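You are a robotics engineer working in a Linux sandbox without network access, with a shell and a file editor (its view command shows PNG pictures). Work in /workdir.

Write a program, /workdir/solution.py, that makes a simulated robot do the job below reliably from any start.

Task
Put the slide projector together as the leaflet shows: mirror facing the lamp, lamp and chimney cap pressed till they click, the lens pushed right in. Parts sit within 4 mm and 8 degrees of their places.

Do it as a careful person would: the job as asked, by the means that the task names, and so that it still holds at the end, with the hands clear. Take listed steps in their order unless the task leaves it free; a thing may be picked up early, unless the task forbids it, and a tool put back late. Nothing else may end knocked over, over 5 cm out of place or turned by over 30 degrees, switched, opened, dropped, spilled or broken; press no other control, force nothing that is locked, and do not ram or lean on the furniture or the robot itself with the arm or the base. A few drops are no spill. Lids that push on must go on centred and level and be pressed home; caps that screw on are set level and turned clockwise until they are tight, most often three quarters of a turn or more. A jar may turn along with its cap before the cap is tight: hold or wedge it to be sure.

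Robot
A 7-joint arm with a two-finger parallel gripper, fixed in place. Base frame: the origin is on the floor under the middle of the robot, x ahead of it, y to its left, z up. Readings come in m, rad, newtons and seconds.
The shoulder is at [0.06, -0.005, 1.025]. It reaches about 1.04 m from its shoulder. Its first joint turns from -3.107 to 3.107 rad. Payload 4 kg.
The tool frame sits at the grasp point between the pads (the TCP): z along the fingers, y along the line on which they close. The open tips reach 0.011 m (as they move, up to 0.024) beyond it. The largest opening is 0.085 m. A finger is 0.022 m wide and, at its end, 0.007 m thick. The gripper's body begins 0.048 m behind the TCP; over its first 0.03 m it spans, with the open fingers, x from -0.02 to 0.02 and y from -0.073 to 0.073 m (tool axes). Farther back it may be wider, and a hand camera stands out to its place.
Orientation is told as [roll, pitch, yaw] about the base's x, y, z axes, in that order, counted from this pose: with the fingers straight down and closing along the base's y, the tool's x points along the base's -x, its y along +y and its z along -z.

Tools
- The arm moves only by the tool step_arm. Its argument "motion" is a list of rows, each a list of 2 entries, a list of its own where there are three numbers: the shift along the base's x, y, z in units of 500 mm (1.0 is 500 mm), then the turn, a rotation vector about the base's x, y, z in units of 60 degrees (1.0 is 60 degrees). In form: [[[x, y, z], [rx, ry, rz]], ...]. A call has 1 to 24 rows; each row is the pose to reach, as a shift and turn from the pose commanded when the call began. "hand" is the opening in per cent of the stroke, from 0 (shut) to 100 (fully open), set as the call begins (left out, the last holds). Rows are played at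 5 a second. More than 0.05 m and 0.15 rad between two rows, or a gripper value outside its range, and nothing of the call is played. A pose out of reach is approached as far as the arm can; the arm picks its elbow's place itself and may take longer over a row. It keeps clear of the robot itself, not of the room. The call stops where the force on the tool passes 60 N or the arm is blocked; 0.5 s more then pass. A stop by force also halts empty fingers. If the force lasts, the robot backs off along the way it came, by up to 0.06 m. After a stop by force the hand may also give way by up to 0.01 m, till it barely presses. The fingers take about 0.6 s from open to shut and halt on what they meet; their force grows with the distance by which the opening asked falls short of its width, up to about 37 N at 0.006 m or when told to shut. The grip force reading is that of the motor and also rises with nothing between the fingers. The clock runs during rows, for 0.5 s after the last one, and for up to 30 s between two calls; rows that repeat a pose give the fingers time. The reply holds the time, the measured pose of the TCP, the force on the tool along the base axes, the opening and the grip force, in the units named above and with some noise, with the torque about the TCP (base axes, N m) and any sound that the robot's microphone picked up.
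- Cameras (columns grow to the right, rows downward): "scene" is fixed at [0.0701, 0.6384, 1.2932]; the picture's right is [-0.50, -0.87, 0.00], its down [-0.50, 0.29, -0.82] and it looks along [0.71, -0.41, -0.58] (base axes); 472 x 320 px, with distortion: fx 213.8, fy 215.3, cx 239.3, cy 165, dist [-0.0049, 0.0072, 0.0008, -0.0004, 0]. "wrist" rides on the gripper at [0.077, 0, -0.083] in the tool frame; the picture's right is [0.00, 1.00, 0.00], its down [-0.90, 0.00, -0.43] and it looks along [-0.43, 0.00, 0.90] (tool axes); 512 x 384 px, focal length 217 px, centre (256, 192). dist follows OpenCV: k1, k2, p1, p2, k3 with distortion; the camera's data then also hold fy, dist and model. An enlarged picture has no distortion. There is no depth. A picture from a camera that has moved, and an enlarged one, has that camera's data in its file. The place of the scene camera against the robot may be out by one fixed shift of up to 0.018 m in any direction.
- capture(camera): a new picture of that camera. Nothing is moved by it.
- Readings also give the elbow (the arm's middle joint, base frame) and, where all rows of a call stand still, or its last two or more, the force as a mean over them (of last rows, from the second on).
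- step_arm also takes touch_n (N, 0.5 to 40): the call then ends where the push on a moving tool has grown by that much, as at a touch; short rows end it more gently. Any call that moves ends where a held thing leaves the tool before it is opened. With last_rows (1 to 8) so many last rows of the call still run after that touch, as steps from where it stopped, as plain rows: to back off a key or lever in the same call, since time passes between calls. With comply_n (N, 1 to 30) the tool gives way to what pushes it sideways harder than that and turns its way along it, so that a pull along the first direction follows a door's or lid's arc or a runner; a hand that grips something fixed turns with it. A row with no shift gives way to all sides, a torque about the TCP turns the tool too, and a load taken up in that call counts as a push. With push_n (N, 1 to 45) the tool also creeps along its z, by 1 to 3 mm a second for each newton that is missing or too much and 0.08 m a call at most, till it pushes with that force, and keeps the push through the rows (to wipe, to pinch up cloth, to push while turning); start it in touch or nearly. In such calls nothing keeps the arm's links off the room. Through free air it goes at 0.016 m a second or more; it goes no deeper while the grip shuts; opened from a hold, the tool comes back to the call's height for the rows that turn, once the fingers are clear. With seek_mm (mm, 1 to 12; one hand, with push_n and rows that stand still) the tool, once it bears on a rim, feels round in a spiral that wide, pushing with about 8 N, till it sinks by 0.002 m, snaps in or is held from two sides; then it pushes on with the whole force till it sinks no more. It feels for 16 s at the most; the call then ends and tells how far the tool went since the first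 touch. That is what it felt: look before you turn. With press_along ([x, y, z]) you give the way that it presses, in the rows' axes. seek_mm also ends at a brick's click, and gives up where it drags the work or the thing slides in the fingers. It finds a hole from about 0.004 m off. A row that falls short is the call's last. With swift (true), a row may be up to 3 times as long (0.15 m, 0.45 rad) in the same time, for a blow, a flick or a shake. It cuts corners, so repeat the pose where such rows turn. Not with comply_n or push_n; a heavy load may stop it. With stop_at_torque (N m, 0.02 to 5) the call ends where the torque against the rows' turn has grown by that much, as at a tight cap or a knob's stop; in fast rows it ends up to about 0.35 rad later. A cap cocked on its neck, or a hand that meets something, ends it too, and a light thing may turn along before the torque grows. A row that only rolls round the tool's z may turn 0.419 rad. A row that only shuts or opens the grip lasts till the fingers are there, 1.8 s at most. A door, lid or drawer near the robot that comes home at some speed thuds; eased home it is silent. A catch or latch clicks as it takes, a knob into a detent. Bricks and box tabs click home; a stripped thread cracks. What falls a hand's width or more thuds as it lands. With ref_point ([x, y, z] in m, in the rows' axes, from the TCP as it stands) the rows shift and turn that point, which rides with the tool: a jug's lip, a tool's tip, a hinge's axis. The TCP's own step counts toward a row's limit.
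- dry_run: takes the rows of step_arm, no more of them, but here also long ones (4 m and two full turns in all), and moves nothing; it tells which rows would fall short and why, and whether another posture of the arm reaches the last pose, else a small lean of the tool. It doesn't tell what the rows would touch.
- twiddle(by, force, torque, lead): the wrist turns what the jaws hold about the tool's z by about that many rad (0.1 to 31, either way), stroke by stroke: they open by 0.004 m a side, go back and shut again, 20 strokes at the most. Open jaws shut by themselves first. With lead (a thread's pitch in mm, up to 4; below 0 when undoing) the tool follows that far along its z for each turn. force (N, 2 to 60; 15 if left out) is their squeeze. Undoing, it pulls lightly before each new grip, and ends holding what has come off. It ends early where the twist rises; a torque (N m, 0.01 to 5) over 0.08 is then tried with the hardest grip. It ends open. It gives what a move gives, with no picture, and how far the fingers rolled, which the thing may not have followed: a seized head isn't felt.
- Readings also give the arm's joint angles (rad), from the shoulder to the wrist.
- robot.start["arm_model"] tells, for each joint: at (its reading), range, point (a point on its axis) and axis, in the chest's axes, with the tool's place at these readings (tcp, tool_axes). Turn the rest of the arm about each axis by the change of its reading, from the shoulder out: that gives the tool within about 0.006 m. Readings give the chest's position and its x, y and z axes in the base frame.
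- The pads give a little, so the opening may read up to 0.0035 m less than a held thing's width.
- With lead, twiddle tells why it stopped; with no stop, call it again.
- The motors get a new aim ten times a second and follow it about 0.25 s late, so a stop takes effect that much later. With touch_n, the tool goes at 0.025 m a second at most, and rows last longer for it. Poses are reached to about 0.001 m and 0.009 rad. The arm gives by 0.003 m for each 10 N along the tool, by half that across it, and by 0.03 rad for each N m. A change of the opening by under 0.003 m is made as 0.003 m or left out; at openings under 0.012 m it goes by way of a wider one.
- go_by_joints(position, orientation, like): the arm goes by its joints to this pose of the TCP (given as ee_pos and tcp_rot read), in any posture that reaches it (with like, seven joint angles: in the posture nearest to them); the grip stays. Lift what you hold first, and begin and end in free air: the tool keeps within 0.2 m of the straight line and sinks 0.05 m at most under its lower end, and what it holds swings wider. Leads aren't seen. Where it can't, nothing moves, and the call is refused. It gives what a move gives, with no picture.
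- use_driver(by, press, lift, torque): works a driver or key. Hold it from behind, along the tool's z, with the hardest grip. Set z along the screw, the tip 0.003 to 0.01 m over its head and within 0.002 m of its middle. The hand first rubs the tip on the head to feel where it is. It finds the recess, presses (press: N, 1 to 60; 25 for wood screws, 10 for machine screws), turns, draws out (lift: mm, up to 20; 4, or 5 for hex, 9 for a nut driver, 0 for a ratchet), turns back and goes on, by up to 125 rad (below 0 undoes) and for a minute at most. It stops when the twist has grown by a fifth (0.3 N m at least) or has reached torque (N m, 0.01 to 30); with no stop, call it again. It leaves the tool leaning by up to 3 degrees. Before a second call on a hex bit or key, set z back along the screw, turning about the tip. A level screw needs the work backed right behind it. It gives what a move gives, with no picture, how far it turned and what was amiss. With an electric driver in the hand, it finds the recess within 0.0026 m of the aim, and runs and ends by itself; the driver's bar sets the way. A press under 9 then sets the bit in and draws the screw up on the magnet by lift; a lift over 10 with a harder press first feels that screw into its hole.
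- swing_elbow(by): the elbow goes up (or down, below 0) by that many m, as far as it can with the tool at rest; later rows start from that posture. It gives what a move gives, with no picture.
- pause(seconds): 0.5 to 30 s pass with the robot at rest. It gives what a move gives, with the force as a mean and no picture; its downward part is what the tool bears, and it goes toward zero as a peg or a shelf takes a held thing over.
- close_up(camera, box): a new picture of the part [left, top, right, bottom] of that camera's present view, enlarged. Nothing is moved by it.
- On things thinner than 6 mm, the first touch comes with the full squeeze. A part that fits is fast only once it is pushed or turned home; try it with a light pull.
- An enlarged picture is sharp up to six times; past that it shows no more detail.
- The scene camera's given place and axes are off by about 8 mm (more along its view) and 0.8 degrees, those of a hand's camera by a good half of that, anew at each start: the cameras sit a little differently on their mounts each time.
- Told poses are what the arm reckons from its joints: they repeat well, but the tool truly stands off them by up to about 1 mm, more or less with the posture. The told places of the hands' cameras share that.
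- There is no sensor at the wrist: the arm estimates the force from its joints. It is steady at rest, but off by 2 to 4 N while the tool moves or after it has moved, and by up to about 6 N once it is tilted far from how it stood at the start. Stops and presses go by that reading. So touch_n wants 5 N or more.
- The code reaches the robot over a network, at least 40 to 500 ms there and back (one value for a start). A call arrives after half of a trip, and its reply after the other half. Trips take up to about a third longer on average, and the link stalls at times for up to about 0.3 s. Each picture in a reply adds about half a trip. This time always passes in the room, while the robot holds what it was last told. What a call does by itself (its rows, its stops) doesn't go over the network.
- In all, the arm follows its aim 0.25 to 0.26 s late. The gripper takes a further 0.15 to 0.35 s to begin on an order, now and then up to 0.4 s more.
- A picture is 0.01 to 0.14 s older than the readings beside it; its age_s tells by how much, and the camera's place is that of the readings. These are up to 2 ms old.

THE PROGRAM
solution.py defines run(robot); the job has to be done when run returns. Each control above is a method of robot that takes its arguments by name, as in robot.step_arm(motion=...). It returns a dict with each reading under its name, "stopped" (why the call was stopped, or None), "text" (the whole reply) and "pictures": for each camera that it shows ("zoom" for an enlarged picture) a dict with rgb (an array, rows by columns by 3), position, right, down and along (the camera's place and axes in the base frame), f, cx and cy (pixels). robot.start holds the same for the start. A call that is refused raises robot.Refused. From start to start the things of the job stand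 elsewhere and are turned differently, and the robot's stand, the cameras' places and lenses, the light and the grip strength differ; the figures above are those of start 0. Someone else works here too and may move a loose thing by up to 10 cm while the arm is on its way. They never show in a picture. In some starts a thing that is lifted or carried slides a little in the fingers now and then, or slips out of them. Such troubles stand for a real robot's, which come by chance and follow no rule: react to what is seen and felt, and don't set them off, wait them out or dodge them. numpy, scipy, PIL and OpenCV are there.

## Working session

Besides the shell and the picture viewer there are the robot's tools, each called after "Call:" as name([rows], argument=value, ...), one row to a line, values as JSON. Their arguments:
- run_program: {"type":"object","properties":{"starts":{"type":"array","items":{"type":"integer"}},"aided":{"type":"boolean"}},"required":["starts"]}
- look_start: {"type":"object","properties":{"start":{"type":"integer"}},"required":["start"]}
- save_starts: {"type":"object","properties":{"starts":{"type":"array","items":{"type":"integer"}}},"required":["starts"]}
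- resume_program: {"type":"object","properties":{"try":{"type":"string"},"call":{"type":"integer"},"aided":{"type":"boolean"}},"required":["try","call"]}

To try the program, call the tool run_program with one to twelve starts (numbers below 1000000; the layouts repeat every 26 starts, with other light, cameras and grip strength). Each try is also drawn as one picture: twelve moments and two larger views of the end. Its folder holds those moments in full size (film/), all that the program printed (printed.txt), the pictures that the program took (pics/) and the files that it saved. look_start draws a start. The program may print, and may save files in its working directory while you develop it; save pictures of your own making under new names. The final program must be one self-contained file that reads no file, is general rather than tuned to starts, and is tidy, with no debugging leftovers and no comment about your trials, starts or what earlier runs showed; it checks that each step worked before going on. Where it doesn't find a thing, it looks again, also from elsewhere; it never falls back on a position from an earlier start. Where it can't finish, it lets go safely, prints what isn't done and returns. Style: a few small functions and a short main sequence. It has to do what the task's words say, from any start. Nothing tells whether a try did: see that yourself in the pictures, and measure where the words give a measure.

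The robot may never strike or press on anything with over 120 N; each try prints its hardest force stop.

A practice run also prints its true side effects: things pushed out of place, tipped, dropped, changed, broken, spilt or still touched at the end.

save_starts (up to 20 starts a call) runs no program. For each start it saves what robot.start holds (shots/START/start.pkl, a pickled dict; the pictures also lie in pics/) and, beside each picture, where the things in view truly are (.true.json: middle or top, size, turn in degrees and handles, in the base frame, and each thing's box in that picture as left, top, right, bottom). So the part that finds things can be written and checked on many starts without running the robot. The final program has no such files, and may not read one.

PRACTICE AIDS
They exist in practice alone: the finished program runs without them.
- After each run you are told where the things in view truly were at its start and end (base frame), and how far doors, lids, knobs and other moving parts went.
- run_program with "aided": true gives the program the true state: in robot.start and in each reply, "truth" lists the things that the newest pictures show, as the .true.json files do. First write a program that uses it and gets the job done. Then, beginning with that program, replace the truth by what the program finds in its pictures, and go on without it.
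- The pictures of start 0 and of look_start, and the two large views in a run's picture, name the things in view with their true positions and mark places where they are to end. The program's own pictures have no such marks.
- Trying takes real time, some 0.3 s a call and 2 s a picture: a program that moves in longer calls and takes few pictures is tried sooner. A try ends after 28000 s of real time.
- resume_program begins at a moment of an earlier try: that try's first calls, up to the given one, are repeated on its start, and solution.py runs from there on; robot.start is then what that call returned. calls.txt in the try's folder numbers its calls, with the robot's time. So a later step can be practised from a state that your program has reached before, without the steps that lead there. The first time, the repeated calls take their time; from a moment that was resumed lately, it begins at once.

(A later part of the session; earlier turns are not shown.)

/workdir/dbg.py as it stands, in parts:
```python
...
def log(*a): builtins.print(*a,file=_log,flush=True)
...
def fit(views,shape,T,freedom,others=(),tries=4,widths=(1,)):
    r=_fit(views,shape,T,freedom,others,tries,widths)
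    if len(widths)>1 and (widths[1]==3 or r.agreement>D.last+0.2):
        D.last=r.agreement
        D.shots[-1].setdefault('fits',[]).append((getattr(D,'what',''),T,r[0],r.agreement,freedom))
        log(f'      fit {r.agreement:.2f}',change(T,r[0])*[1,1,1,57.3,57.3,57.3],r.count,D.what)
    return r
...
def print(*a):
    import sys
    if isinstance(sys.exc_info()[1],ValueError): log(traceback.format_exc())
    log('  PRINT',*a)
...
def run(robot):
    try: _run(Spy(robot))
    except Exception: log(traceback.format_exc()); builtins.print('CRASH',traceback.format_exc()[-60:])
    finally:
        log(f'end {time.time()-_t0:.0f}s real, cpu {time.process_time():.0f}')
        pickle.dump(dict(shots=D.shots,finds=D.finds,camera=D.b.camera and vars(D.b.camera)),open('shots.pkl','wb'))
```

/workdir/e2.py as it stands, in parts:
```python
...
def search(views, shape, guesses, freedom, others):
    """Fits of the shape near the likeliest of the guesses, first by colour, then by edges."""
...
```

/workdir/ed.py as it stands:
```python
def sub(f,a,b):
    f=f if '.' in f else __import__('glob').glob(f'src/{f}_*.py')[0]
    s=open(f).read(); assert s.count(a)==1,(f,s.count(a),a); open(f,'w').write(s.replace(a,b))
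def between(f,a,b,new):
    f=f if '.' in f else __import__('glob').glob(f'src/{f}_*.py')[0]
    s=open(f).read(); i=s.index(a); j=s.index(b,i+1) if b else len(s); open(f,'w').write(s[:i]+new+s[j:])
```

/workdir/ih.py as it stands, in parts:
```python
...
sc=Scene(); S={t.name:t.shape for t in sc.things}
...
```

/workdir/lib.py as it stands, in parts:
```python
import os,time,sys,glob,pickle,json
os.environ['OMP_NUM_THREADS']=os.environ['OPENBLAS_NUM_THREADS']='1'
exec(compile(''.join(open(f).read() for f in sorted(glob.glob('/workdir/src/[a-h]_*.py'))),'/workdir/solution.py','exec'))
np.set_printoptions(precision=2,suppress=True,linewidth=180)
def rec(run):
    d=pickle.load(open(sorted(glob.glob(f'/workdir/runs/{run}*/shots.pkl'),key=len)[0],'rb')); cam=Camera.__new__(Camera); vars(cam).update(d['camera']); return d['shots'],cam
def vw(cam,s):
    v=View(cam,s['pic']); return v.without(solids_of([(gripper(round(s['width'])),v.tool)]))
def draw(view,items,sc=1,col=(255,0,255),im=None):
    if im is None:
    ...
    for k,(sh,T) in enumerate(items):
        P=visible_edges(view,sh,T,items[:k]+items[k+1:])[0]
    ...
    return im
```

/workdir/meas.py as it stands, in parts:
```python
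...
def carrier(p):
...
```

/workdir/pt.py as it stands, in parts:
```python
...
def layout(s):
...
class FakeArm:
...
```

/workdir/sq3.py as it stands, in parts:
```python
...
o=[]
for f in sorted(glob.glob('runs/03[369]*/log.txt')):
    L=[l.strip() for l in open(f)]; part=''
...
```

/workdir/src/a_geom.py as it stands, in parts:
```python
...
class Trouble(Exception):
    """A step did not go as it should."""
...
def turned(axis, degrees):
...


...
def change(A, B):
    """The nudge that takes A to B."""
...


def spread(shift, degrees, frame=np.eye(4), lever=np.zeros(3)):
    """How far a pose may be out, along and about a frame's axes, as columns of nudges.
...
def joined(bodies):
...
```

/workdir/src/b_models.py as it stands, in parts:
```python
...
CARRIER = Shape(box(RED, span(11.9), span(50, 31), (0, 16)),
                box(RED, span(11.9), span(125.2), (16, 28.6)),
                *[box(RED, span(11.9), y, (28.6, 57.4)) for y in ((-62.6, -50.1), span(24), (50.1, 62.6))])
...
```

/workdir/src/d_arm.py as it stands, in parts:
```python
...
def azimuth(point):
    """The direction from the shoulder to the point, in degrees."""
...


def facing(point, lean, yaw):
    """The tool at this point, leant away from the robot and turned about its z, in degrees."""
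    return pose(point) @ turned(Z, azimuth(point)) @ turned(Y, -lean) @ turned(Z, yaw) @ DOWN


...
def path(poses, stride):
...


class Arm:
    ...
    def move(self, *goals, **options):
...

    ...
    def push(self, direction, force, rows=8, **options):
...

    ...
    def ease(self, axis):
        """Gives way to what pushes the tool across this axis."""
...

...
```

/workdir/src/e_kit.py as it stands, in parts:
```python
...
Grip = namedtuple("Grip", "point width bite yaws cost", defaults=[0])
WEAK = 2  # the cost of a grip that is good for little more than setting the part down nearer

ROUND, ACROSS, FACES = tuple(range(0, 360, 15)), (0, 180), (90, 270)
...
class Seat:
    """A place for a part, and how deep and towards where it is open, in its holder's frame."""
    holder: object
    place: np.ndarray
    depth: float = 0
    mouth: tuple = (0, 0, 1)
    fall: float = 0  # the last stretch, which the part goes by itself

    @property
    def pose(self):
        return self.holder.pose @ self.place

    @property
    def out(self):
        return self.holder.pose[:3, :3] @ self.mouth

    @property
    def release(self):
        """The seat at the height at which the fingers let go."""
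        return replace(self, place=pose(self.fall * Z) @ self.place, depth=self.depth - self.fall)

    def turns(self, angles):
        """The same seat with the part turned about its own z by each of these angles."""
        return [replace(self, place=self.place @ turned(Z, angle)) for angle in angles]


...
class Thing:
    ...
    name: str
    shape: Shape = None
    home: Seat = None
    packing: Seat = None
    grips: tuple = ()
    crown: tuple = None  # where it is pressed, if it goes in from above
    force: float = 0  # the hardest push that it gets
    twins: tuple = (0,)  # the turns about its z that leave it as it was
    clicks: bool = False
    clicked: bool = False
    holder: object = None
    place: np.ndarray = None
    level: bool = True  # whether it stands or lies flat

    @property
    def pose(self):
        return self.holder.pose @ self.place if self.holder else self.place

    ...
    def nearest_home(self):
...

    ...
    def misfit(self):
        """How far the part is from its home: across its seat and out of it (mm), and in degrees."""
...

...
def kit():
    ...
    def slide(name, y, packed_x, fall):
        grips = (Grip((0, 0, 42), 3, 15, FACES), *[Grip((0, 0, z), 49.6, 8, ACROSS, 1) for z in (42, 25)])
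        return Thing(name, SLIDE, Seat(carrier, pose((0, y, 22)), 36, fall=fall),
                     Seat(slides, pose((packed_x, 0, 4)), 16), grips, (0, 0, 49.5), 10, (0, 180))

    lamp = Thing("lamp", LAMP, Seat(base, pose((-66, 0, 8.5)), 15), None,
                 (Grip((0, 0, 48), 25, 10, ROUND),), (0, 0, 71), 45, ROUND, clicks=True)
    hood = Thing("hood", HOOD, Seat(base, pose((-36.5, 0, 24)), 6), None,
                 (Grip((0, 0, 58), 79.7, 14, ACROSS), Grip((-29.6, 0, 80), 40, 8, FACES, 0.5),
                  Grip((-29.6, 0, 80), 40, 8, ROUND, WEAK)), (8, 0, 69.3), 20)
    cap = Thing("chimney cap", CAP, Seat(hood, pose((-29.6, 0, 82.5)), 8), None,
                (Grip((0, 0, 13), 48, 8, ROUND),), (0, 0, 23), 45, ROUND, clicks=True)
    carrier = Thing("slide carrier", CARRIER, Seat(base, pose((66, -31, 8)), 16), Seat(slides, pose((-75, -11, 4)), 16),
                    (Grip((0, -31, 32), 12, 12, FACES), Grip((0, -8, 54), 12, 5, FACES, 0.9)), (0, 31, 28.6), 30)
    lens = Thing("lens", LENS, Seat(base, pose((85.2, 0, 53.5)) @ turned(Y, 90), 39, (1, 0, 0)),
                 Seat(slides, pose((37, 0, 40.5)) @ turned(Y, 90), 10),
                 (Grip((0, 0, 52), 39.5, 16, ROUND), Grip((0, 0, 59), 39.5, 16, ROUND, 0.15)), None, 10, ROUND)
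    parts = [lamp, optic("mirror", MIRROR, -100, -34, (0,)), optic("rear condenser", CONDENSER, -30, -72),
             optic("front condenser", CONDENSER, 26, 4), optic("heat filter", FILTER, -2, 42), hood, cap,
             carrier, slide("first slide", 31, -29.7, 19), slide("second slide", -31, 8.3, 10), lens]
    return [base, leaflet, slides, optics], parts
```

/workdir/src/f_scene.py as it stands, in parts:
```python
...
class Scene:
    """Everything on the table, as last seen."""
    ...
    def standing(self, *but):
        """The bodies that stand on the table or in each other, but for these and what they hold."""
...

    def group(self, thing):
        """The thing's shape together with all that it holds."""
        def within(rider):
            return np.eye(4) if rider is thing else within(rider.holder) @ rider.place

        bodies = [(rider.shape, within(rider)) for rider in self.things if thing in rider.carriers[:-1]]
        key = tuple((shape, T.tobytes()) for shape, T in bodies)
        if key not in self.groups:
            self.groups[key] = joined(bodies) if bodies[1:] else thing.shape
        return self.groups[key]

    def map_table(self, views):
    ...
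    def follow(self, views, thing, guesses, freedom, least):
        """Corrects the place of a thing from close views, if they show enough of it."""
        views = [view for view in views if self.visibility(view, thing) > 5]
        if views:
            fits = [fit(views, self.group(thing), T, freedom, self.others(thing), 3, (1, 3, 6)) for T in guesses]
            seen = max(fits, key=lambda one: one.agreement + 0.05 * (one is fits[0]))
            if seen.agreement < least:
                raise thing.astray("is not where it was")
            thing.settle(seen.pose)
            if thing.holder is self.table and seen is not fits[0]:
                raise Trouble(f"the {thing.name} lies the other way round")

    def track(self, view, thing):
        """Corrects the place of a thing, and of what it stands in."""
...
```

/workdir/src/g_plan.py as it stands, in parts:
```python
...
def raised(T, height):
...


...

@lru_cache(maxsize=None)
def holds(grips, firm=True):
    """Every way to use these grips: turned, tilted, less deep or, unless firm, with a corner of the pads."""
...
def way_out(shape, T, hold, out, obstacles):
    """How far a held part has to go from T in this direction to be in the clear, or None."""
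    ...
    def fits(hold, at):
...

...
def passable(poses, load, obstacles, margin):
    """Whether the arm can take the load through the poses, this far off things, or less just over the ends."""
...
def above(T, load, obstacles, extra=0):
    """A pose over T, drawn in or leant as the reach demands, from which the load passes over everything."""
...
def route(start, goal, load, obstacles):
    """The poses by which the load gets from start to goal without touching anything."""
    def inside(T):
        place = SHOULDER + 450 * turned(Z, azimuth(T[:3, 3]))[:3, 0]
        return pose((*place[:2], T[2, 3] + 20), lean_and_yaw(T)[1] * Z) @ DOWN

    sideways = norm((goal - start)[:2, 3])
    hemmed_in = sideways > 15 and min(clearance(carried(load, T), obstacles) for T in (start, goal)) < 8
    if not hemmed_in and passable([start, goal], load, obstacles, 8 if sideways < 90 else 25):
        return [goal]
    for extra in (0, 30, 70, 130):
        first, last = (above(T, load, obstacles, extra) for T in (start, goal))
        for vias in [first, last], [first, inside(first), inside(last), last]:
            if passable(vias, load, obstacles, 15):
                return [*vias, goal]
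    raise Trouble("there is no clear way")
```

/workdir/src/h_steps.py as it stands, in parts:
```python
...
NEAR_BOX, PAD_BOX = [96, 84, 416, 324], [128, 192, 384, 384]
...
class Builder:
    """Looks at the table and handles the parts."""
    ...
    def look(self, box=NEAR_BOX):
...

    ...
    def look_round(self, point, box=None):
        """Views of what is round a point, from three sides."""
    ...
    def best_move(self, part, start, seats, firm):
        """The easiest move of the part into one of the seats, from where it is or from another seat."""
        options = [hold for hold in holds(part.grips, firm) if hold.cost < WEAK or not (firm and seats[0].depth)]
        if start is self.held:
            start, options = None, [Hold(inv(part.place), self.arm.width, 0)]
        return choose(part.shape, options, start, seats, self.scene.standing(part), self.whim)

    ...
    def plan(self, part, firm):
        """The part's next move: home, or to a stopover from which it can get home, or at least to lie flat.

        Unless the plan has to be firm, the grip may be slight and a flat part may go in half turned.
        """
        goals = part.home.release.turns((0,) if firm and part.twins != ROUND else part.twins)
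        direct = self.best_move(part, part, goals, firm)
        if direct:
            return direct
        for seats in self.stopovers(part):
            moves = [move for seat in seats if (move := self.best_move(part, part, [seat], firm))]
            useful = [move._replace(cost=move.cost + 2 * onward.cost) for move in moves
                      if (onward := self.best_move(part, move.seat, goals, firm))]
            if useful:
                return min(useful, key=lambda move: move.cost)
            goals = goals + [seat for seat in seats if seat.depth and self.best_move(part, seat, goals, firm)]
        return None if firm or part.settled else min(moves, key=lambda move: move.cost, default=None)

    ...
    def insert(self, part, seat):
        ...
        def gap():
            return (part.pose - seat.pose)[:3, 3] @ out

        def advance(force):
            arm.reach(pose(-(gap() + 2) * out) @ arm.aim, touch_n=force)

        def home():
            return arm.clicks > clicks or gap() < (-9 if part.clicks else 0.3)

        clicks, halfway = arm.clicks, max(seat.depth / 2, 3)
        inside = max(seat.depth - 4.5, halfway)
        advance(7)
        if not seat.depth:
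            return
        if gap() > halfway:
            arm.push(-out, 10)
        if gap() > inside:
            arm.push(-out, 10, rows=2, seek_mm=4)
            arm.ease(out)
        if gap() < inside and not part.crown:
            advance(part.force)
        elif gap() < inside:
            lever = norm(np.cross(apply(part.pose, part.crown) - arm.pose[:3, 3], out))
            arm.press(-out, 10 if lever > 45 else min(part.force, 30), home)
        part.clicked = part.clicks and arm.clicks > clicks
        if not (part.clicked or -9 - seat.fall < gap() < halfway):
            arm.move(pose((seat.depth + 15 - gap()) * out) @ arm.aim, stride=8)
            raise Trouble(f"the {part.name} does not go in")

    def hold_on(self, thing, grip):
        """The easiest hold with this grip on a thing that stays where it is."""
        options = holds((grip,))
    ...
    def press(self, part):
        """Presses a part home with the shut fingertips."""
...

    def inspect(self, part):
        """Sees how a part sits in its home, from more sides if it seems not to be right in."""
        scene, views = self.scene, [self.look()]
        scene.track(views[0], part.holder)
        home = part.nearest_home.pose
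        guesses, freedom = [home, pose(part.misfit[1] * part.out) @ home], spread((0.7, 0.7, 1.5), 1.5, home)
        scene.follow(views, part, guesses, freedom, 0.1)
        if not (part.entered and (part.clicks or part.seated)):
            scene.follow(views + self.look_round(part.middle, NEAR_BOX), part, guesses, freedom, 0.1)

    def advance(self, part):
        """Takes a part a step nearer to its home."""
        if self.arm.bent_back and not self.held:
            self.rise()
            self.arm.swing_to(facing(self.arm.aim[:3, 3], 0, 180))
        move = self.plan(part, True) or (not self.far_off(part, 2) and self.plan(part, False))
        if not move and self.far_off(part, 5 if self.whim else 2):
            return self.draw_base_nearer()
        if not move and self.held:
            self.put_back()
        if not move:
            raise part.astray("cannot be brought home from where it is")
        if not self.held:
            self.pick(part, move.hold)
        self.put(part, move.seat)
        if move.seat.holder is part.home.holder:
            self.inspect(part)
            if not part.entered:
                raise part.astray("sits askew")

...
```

View /workdir/m1.png

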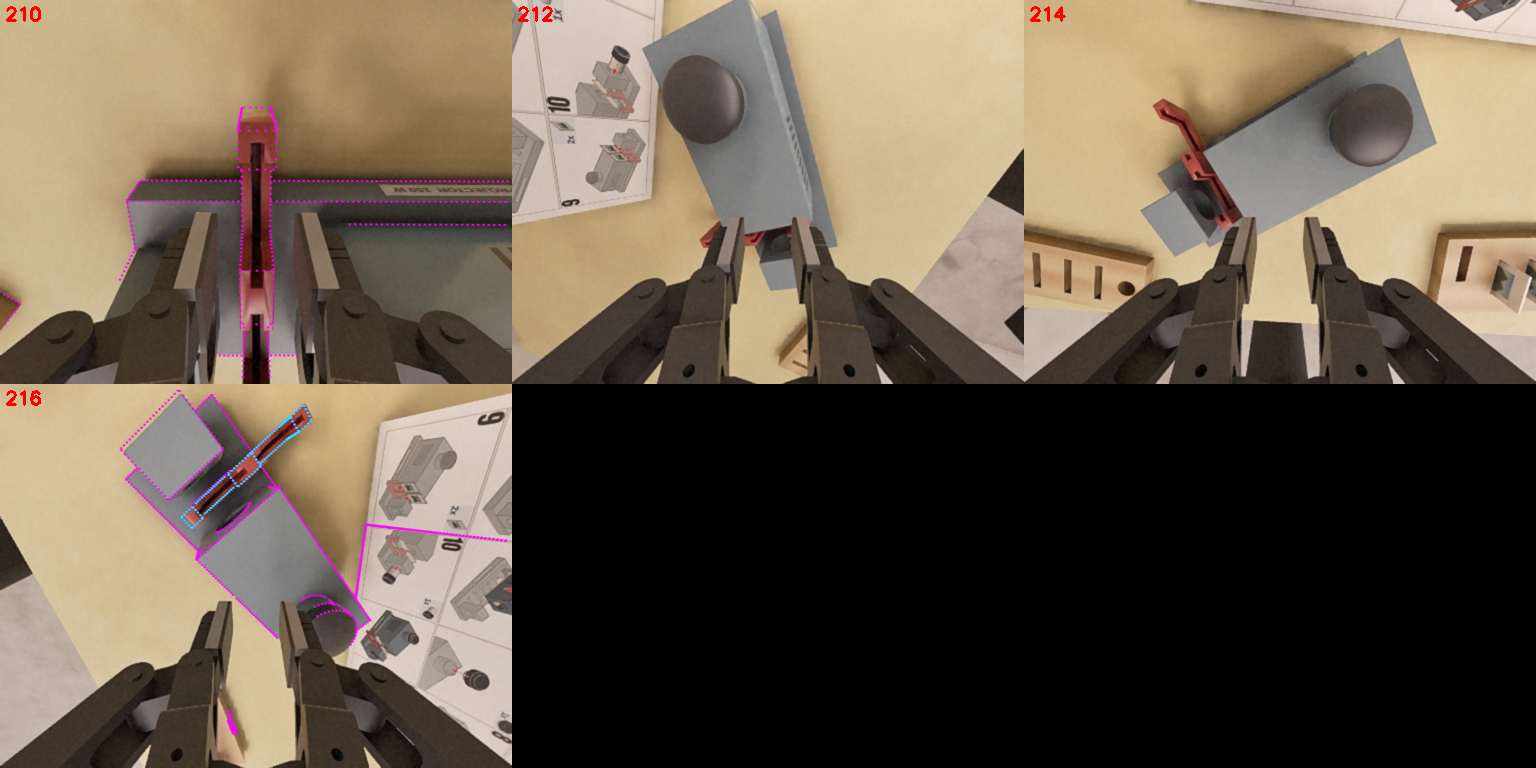

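```bash
cd /workdir && cat > z4.py <<'E'
from lib import *
def test(run,calls):
    shots,cam=rec(run); S={t.name:t.shape for t in Scene().things}
    ss=[s for s in shots if s['call'] in calls]; st=[s for s in ss if 'things' in s][-1]; cam.mount=st['mount']
    V=[vw(cam,s) for s in ss]; th=st['things']; home=th['base'][0]@pose((66,-31,8))
    oth=[(S[n],T) for n,(T,h) in th.items() if 'carrier' not in n and h!='slide carrier']
    piv=pose((0,-31,32)); o=f'{run} {calls} true',[t['tilt'] for t in st['truth'] if 'carrier' in t['name']]
    r=[]
    for a in (0,12):
        g=home@piv@turned(X,a)@inv(piv); f=fit(V,CARRIER,g,spread((0.7,0.7,1.5),1.5,home),oth,3,(1,3,6))
        r.append(f'{f.agreement:.2f}/{f.count} {np.degrees(change(np.eye(4),inv(home)@f.pose)[3:]).round(1)}')
    print(*o,*r)
test('040_start110',[210]); test('040_start110',[212,214,216]); test('040_start110',[210,212,214,216]); test('040_start97',[190]); test('040_start97',[190,192,194,196])
import re
for d in sorted(glob.glob('runs/040_start*'))+sorted(glob.glob('runs/039_start*')):
    t=open(d+'/log.txt').read()
    m=re.search(r'== slide carrier.*?   inspect\n  #(\d+) pic',t,re.S)
    if m and os.path.exists(d+'/shots.pkl'): test(d[5:],[int(m[1])])
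E
python3 z4.py
```

```text
040_start110 [210] true [12] 0.47/147 [ 0.4 -0.1  0.2] 0.68/118 [13.1 -0.1  0.2]
040_start110 [212, 214, 216] true [12] 0.59/435 [ 9.5  0.1 -0.3] 0.68/443 [11.9 -0.1  0.2]
040_start110 [210, 212, 214, 216] true [12] 0.47/530 [ 3.1 -0.2  0.2] 0.69/559 [11.9 -0.1  0.3]
040_start97 [190] true [12] 0.57/153 [6.4 0.2 0.1] 0.71/118 [11.6  0.2  0.1]
040_start97 [190, 192, 194, 196] true [12] 0.55/775 [10.9  0.   0.2] 0.57/779 [11.6 -0.1  0.2]
040_start108 [194] true [0] 0.49/140 [-0.3 -0.2 -0.1] 0.47/133 [11.9 -0.  -0.1]
040_start110 [210] true [12] 0.47/147 [ 0.4 -0.1  0.2] 0.68/118 [13.1 -0.1  0.2]
040_start126 [232] true [0] 0.78/140 [0.  0.1 0.3] 0.65/132 [6.4 0.1 0.3]
040_start127 [235] true [0] 0.60/136 [ 0.1  0.1 -0.1] 0.63/132 [ 6.1  0.1 -0. ]
040_start86 [197] true [0] 0.69/138 [-0.   0.  -0.1] 0.46/135 [11.7 -0.1 -0.3]
040_start87 [201] true [0] 0.54/136 [ 0.5 -0.4  0.3] 0.45/135 [11.8 -0.3 -0.1]
040_start88 [202] true [0] 0.73/134 [ 0.2  0.  -0.1] 0.54/126 [11.7  0.1 -0.2]
040_start91 [185] true [0] 0.75/134 [ 0.1 -0.1  0.3] 0.73/134 [ 1.3 -0.1  0.3]
040_start95 [202] true [0] 0.78/134 [ 0.2  0.2 -0.1] 0.57/128 [9.5 0.6 0.1]
040_start96 [229] true [0] 0.71/136 [ 0.1  0.  -0.1] 0.59/128 [7.8 0.1 0.1]
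040_start97 [190] true [12] 0.40/149 [ 0.  -0.   0.1] 0.71/118 [11.6  0.2  0.1]
039_start100 [232] true [0] 0.68/136 [ 0.  -0.   0.1] 0.63/130 [ 8.3 -0.  -0.1]
039_start101 [211] true [0] 0.76/136 [-0.   0.1 -0.1] 0.79/134 [ 1.2  0.1 -0.1]
039_start76 [184] true [0] 0.74/138 [ 0.5 -0.   0.2] 0.69/132 [ 7.2 -0.2  0.1]
039_start77 [187] true [0] 0.77/134 [ 0.2  0.1 -0. ] 0.69/132 [3.1 0.1 0. ]
039_start78 [212] true [0] 0.74/136 [ 0.  0. -0.] 0.61/128 [8.3 0.1 0.2]
039_start79 [203] true [0] 0.69/134 [ 0.5  0.1 -0.1] 0.59/130 [ 8.2  0.1 -0.1]
039_start80 [219] true [0] 0.72/136 [-0.1 -0.1 -0.1] 0.50/133 [11.7 -0.2 -0.3]
039_start81 [184] true [0] 0.53/134 [ 0.1 -0.2 -0. ] 0.53/129 [11.4 -0.1 -0.2]
039_start82 [182] true [0] 0.80/138 [ 0.5  0.2 -0. ] 0.56/135 [10.1 -0.  -0.2]
039_start83 [213] true [0] 0.67/151 [ 0.2 -0.  -0. ] 0.52/134 [10.5  0.2 -0.1]
039_start85 [207] true [0] 0.66/138 [-0.2 -0.2  0. ] 0.64/132 [ 6.4 -0.2  0. ]
```

```bash
cd /workdir && cat > e21.py <<'E'
from ed import *
# insertion: a second, position-limited try in place of the plain push; back to the release height
between('h','        clicks, halfway = arm.clicks','        part.clicked = part.clicks and','''        clicks, halfway = arm.clicks, max(seat.depth / 2, 3)
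        inside = max(seat.depth - 4.5, halfway)
        advance(7)
        if not seat.depth:
            return
        if gap() > halfway and not part.tipped:
            advance(11)
        if gap() > inside:
            arm.push(-out, 10, rows=2, seek_mm=4)
            arm.ease(out)
        if gap() < inside and part.crown:
            arm.press(-out, 10 if part.tipped else min(part.force, 30), home)
        elif gap() < inside:
            advance(part.force)
''')
sub('h','''            raise Trouble(f"the {part.name} does not go in")
''','''            raise Trouble(f"the {part.name} does not go in")
        if seat.fall and gap() < -3:
            arm.move(pose(-gap() * out) @ arm.aim, stride=4)
''')
between('h','    def inspect(self, part):','    def advance(self, part):','''    def inspect(self, part):
        """Sees how a part sits in its home, from more sides if it seems not to be right in."""
        scene, views = self.scene, [self.look()]
        scene.track(views[0], part.holder)
        guesses = part.sittings
        freedom = spread((0.7, 0.7, 1.5), 1.5, guesses[0])
        scene.follow(views, part, guesses, freedom, 0.1)
        if not part.clicked and np.any(np.abs(part.misfit) > (2, 2.5, 4)):
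            scene.follow(views + self.look_round(part.middle, NEAR_BOX), part, guesses, freedom, 0.1)

''')
sub('h','''                home = part.nearest_home.pose
                scene.follow(views, part, [home], spread((0.5, 0.5, 1.2), 0.8, home), 0)
''','''                guesses = part.sittings
                scene.follow(views, part, guesses, spread((0.5, 0.5, 1.2), 0.8, guesses[0]), 0)
''')
sub('e','''    clicks: bool = False
''','''    tipped: tuple = ()  # how it may end up in its home, if it is held far from its foot
    clicks: bool = False
''')
sub('e','''    @property
    def at_home(self):''','''    @property
    def sittings(self):
        """The likely poses of a part that has been put in: right home, as proud as it seems, or tipped."""
        home, proud = self.nearest_home.pose, self.misfit[1]
        return [home, *[home @ pose(proud * Z)] * int(proud > 1.5), *[home @ T for T in self.tipped]]

    @property
    def at_home(self):''')
sub('e','''(0, 31, 28.6), 30)''','''(0, 31, 28.6), 30,
                    tipped=(pose((0, -31, 32)) @ turned(X, 12) @ pose((0, 31, -32)),))''')
sub('e','''*[Grip((0, 0, z), 49.6, 8, ACROSS, 1) for z in (42, 25)]''','''*[Grip((0, 0, z), 49.6, 8, ACROSS, WEAK) for z in (42, 25)]''')
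sub('e','''WEAK = 2  # the cost of a grip that is good for little more than setting the part down nearer
''','''WEAK = 2  # the cost of a grip that takes a part to a stopover, and home only if nothing else will
''')
sub('h','''        options = [hold for hold in holds(part.grips, firm) if hold.cost < WEAK or not (firm and seats[0].depth)]
''','''        homeward = seats[0].holder is part.home.holder
        options = [hold for hold in holds(part.grips, firm) if hold.cost < WEAK or not (firm and homeward)]
''')
# a weak grip should not be twisted on its way
sub('h','''            moves = [move for seat in seats if (move := self.best_move(part, part, [seat], firm))]
''','''            moves = [move._replace(cost=move.cost + 3 * (move.hold.cost >= WEAK) * twist(part.pose, seat.pose))
                     for seat in seats if (move := self.best_move(part, part, [seat], firm))]
''')
sub('d','''def facing(point, lean, yaw):''','''def twist(A, B):
    """The angle between two poses, each as it is seen from the shoulder."""
    return norm(change(*(turned(Z, -azimuth(T[:3, 3])) @ T for T in (A, B)))[3:])


def facing(point, lean, yaw):''')
sub('g','''    for extra in (0, 30, 70, 130):
        first, last = (above(T, load, obstacles, extra) for T in (start, goal))
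        for vias in [first, last], [first, inside(first), inside(last), last]:
            if passable(vias, load, obstacles, 15):
                return [*vias, goal]
''','''    for extras, detour in product([(0, 30), (70, 130)], (False, True)):
        for extra in extras:
            first, last = (above(T, load, obstacles, extra) for T in (start, goal))
            vias = [first, inside(first), inside(last), last] if detour else [first, last]
            if passable(vias, load, obstacles, 15):
                return [*vias, goal]
''')
sub('f','''            seen = max(fits, key=lambda one: one.agreement + 0.05 * (one is fits[0]))
''','''            seen = max(fits, key=lambda one: one.support - 0.35 * one.count + 0.05 * one.count * (one is fits[0]))
''')
sub('f','''        if key not in self.groups:
            self.groups[key] = joined(bodies) if bodies[1:] else thing.shape
        return self.groups[key]
''','''        if thing not in self.groups or self.groups[thing][0] != key:
            self.groups[thing] = key, joined(bodies) if bodies[1:] else thing.shape
        return self.groups[thing][1]
''')
sub('c','''@lru_cache(maxsize=None)
def probes''','''@lru_cache(maxsize=16)
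def probes''')
sub('dbg.py','''cpu {time.process_time():.0f}')''','''cpu {time.process_time():.0f} rss {__import__("resource").getrusage(0).ru_maxrss//1024}')''')
E
python3 e21.py; grep -n "def misfit" -A7 src/e_kit.py | head -3; cat > pt3.py <<'E'
import pt; from pt import *
# how far the held part tilts on its routes (hood), and the plans for hood and slides
for s in map(int,sys.argv[1:]):
    b=Builder.__new__(Builder); b.scene=sc=layout(s); b.arm=arm=FakeArm(); b.whim=0; o=f'{s:2d}'; t0=time.time()
    for part in sc.parts[:10]:
      for rep in range(3):
        if part.holder is part.home.holder: break
        if part.name!='hood' and 'slide' not in part.name[4:]: part.holder,part.place=part.home.holder,part.home.place; break
        p=b.plan(part,True) or b.plan(part,False)
        if not p: o+=' NONE'; part.holder,part.place=part.home.holder,part.home.place; break
        h,seat,_=p; A=part.pose@h.tool; G=seat.pose; arm.width=h.width; arm.pose=A; part.holder,part.place=arm,inv(h.tool)
        A=raised(A,way_out(part.shape,part.pose,h,Z,sc.standing())); H=pose(seat.out*way_out(part.shape,G,h,seat.out,sc.standing()))@G@h.tool
        try: r=route(A,above(H,b.load,sc.standing()),b.load,sc.standing()); P=path([A,*r],10)@part.place; tilt=f'{len(r)}v{np.degrees(np.arccos(P[:,2,2].min())):.0f}'
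        except Trouble as e: tilt='!'
        o+=f' {part.name[:4]}:c{h.cost*100:.0f}'+('>' if seat.holder is not part.home.holder else 't' if not np.allclose(seat.place[:3,:3],part.home.place[:3,:3]) else '')+f',{tilt}'
        part.holder,part.place=seat.holder,seat.place
    print(o,round(time.time()-t0),flush=True)
E
(python3 pt3.py 0 1 2 6 8 9 10 11 13 > pa.txt & python3 pt3.py 14 16 17 18 22 23 > pb.txt; wait); cat pa.txt pb.txt
```

```text
81:    def misfit(self):
82-        """How far the part is from its home: across its seat and out of it (mm), and in degrees."""
83-        offset = inv(self.nearest_home.pose) @ self.pose
 0 hood:c62,3v5 firs:c22,3v0 seco:c0,1v0 1
 1 hood:c220>,3v14 hood:c0,3v0 firs:c22,3v5 seco:c0,1v4 3
 2 hood:c62,3v5 firs:c22,3v4 seco:c0,1v4 1
 6 hood:c220>,3v0 hood:c0,3v7 firs:c22,3v0 seco:c0,3v0 5
 8 hood:c21>,3v0 hood:c0,3v0 firs:c22,1v0 seco:c0,1v0 3
 9 hood:c220>,3v12 hood:c0,3v0 firs:c22,1v0 seco:c0,3v0 3
10 hood:c220>,5v45 hood:c0,3v0 firs:c22,3v0 seco:c0,3v0 5
11 hood:c70,3v11 firs:c22,3v0 seco:c0,3v0 1
13 hood:c0,3v0 firs:c22,1v0 seco:c0,1v0 1
14 hood:c70,3v3 firs:c22,1v0 seco:c0,1v0 1
16 hood:c0,3v18 firs:c22,3v10 seco:c0,1v10 1
17 hood:c220>,3v6 hood:c0,3v0 firs:c22,3v0 seco:c0,1v0 3
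18 hood:c228>,! hood:c0,3v0 firs:c22,3v0 seco:c0,3v0 3
22 hood:c0>,3v19 hood:c0,3v0 firs:c0>,1v0 firs:c22,3v5 seco:c0>,1v0 seco:c22,1v6 4
23 hood:c62>,5v30 hood:c0,3v8 firs:c22t,3v6 seco:c200>,1v5 seco:c0,3v6 10
```

```bash
cd /workdir && wc -l src/*.py && cat src/g_plan.py
```

```text
  217 src/a_geom.py
   76 src/b_models.py
  308 src/c_vision.py
  141 src/d_arm.py
  181 src/e_kit.py
  224 src/f_scene.py
  146 src/g_plan.py
  438 src/h_steps.py
 1731 total


# ---------------------------------------------------------------- planning grips and ways

# A way to hold a part: the tool's pose in the part's frame, and the width between the pads.
Hold = namedtuple("Hold", "tool width cost")
Move = namedtuple("Move", "hold seat cost")


def raised(T, height):
    return pose(height * Z) @ T


def clearance(bodies, obstacles):
    """The least distance from the bodies to the obstacles and the table, as far as it matters."""
    gaps = [apply(A, shape.corners)[:, 2].min() - TABLE for shape, A in bodies]
    for (shape, A), (other, B) in product(bodies, obstacles):
        points = apply(inv(B) @ A, shape.cloud)
        near = np.all((points > other.low - 40) & (points < other.high + 40), 1)
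        if near.any():
            gap = min(other.distance(points[near]).min(), shape.distance(apply(inv(A) @ B, other.cloud)).min())
            gaps.append(gap - 12 * (other is LEAFLET))
    return min(gaps)


@lru_cache(maxsize=None)
def holds(grips, firm=True):
    """Every way to use these grips: turned, tilted, less deep or, unless firm, with a corner of the pads."""
    found = []
    for point, width, bite, yaws, cost in grips:
        bites = [(0, share * bite) for share in (1, 0.7, 0.5, 0.3)]
        bites += [(side * (11 - depth), depth) for side in (-1, 1) for depth in (2, 0.4) if not firm]
        for yaw, tilt, (offset, depth) in product(yaws, range(-135, 136, 15), bites):
            tool = pose(point) @ turned(Z, yaw) @ DOWN @ turned(Y, tilt) @ pose((offset, 0, depth - tip_depth(width)))
            found.append(Hold(tool, width, cost + 0.05 * (bite - depth + abs(offset))))
    return found


def strain(tools):
    """How awkward these tool poses are: leaning, the camera low, the arm near its limits."""
    room = np.minimum(slack(tools), slack(raised(tools, 45)))
    slope, lean = abs(tools[..., 2, 1]), np.arccos(np.clip(-tools[..., 2, 2], -1, 1))
    cost = lean ** 2 + 2 * slope ** 2 + np.maximum(-tools[..., 2, 0], 0) + 2 * np.maximum(0.4 - room, 0)
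    return np.where((room > 0.05) & (slope < 0.6) & (lean < 1.5), cost, np.inf)


def approach(tool):
    """The way, as nearly up as can be, by which the open fingers leave what is between them."""
    return unit(Z - tool[:3, 1] * tool[2, 1])


def openings(width):
    """The openings to try round this width, the widest first. The jaws would overshoot a small one."""
    return [np.clip(width + extra, 16, FULL_OPENING) for extra in (14, 8, 4)]


def opening(tool, width, obstacles):
    """The widest opening with which the hand can come to this pose and leave it, or None."""
    if clearance([(hand(round(width)), tool)], []) > 0.8:
        for wide in openings(width):
            shape = hand(int(np.ceil(wide)))
            if all(clearance([(shape, pose(gap * approach(tool)) @ tool)], obstacles) > 1.4 for gap in (0, 20, 45)):
                return wide
    return None


def way_out(shape, T, hold, out, obstacles):
    """How far a held part has to go from T in this direction to be in the clear, or None."""
    for gap in range(12, 130, 6):
        at = pose(gap * out) @ T
        if slack(at @ hold.tool) < 0.03 or clearance([(hand(round(hold.width)), at @ hold.tool)], obstacles) < 1.4:
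            break
        if gap > 20 and clearance([(shape, at)], obstacles) > 7:
            return gap
    return None


def choose(shape, options, start, seats, obstacles, whim):
    """The easiest move, if any, by which one of the holds takes a part from its start to one of the seats.

    The start is None if the part is held already. The first seat is preferred. Whim adds
    chance to the choice, so that a step that failed is tried in another way.
    """
    def fits(hold, at):
        return (opening(at.pose @ hold.tool, hold.width, obstacles + [(shape, at.pose)])
                and way_out(shape, at.pose, hold, at.out, obstacles))

    tools, liftable = np.array([hold.tool for hold in options]), {}
    costs = strain(np.array([seat.pose for seat in seats]) @ tools[:, None]) + 0.8 * (np.arange(len(seats)) > 0)
    costs += np.array([hold.cost + RANDOM.uniform(0, whim) for hold in options])[:, None]
    if start is not None:
        costs += strain(start.pose @ tools)[:, None]
    for i, j in zip(*np.unravel_index(np.argsort(costs, None)[:np.isfinite(costs).sum()], costs.shape)):
        if i not in liftable:
            liftable[i] = start is None or fits(options[i], start)
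        if liftable[i] and fits(options[i], seats[j]):
            return Move(options[i], seats[j], costs[i, j])
    return None


def carried(load, T):
    return [(shape, T @ place) for shape, place in load]


def passable(poses, load, obstacles, margin):
    """Whether the arm can take the load through the poses, this far off things, or less just over the ends."""
    steps = path(poses, 12)
    limits = [clearance(carried(load, T), obstacles) - 1 + 0.3 * norm((steps - T)[:, :2, 3], axis=1)
              for T in (poses[0], poses[-1])]
    return (slack(steps).min() > min(0.02, slack(poses[0]) - 0.02)
            and all(clearance(carried(load, T), obstacles) > min(margin, *near) for T, *near in zip(steps, *limits)))


def above(T, load, obstacles, extra=0):
    """A pose over T, drawn in or leant as the reach demands, from which the load passes over everything."""
    top = max(apply(B, shape.corners)[:, 2].max() for shape, B in obstacles if shape is not LEAFLET)
    (lean, yaw), outward = lean_and_yaw(T), turned(Z, azimuth(T[:3, 3]))[:3, 0]
    changes = product((0, 20, 50, 100, 200), (0, 5, 10, 20), (0, 0.2, 0.5, 1))
    for pull, tip, ease in sorted(changes, key=lambda sizes: np.dot(sizes, (1, 3, 100))):
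        over = pose(T[:3, 3] - pull * outward, (1 - ease) * lean + tip * DEG * np.cross(outward, Z))
        over = over @ pose(turn=yaw * Z) @ DOWN
        lowest = min(apply(A, shape.corners)[:, 2].min() for shape, A in carried(load, over))
        over = raised(over, max(top + 20 + extra - lowest, 0))
        if (slack(over) > 0.1 and clearance(carried(load, over), obstacles) > 15
                and passable([T, over], load, obstacles, 8)):
            return over
    raise Trouble("there is no room over the work")


def route(start, goal, load, obstacles):
    """The poses by which the load gets from start to goal without touching anything."""
    def inside(T):
        place = SHOULDER + 450 * turned(Z, azimuth(T[:3, 3]))[:3, 0]
        return pose((*place[:2], T[2, 3] + 20), lean_and_yaw(T)[1] * Z) @ DOWN

    sideways = norm((goal - start)[:2, 3])
    hemmed_in = sideways > 15 and min(clearance(carried(load, T), obstacles) for T in (start, goal)) < 8
    if not hemmed_in and passable([start, goal], load, obstacles, 8 if sideways < 90 else 25):
        return [goal]
    for extras, detour in product([(0, 30), (70, 130)], (False, True)):
        for extra in extras:
            first, last = (above(T, load, obstacles, extra) for T in (start, goal))
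            vias = [first, inside(first), inside(last), last] if detour else [first, last]
            if passable(vias, load, obstacles, 15):
                return [*vias, goal]
    raise Trouble("there is no clear way")
```

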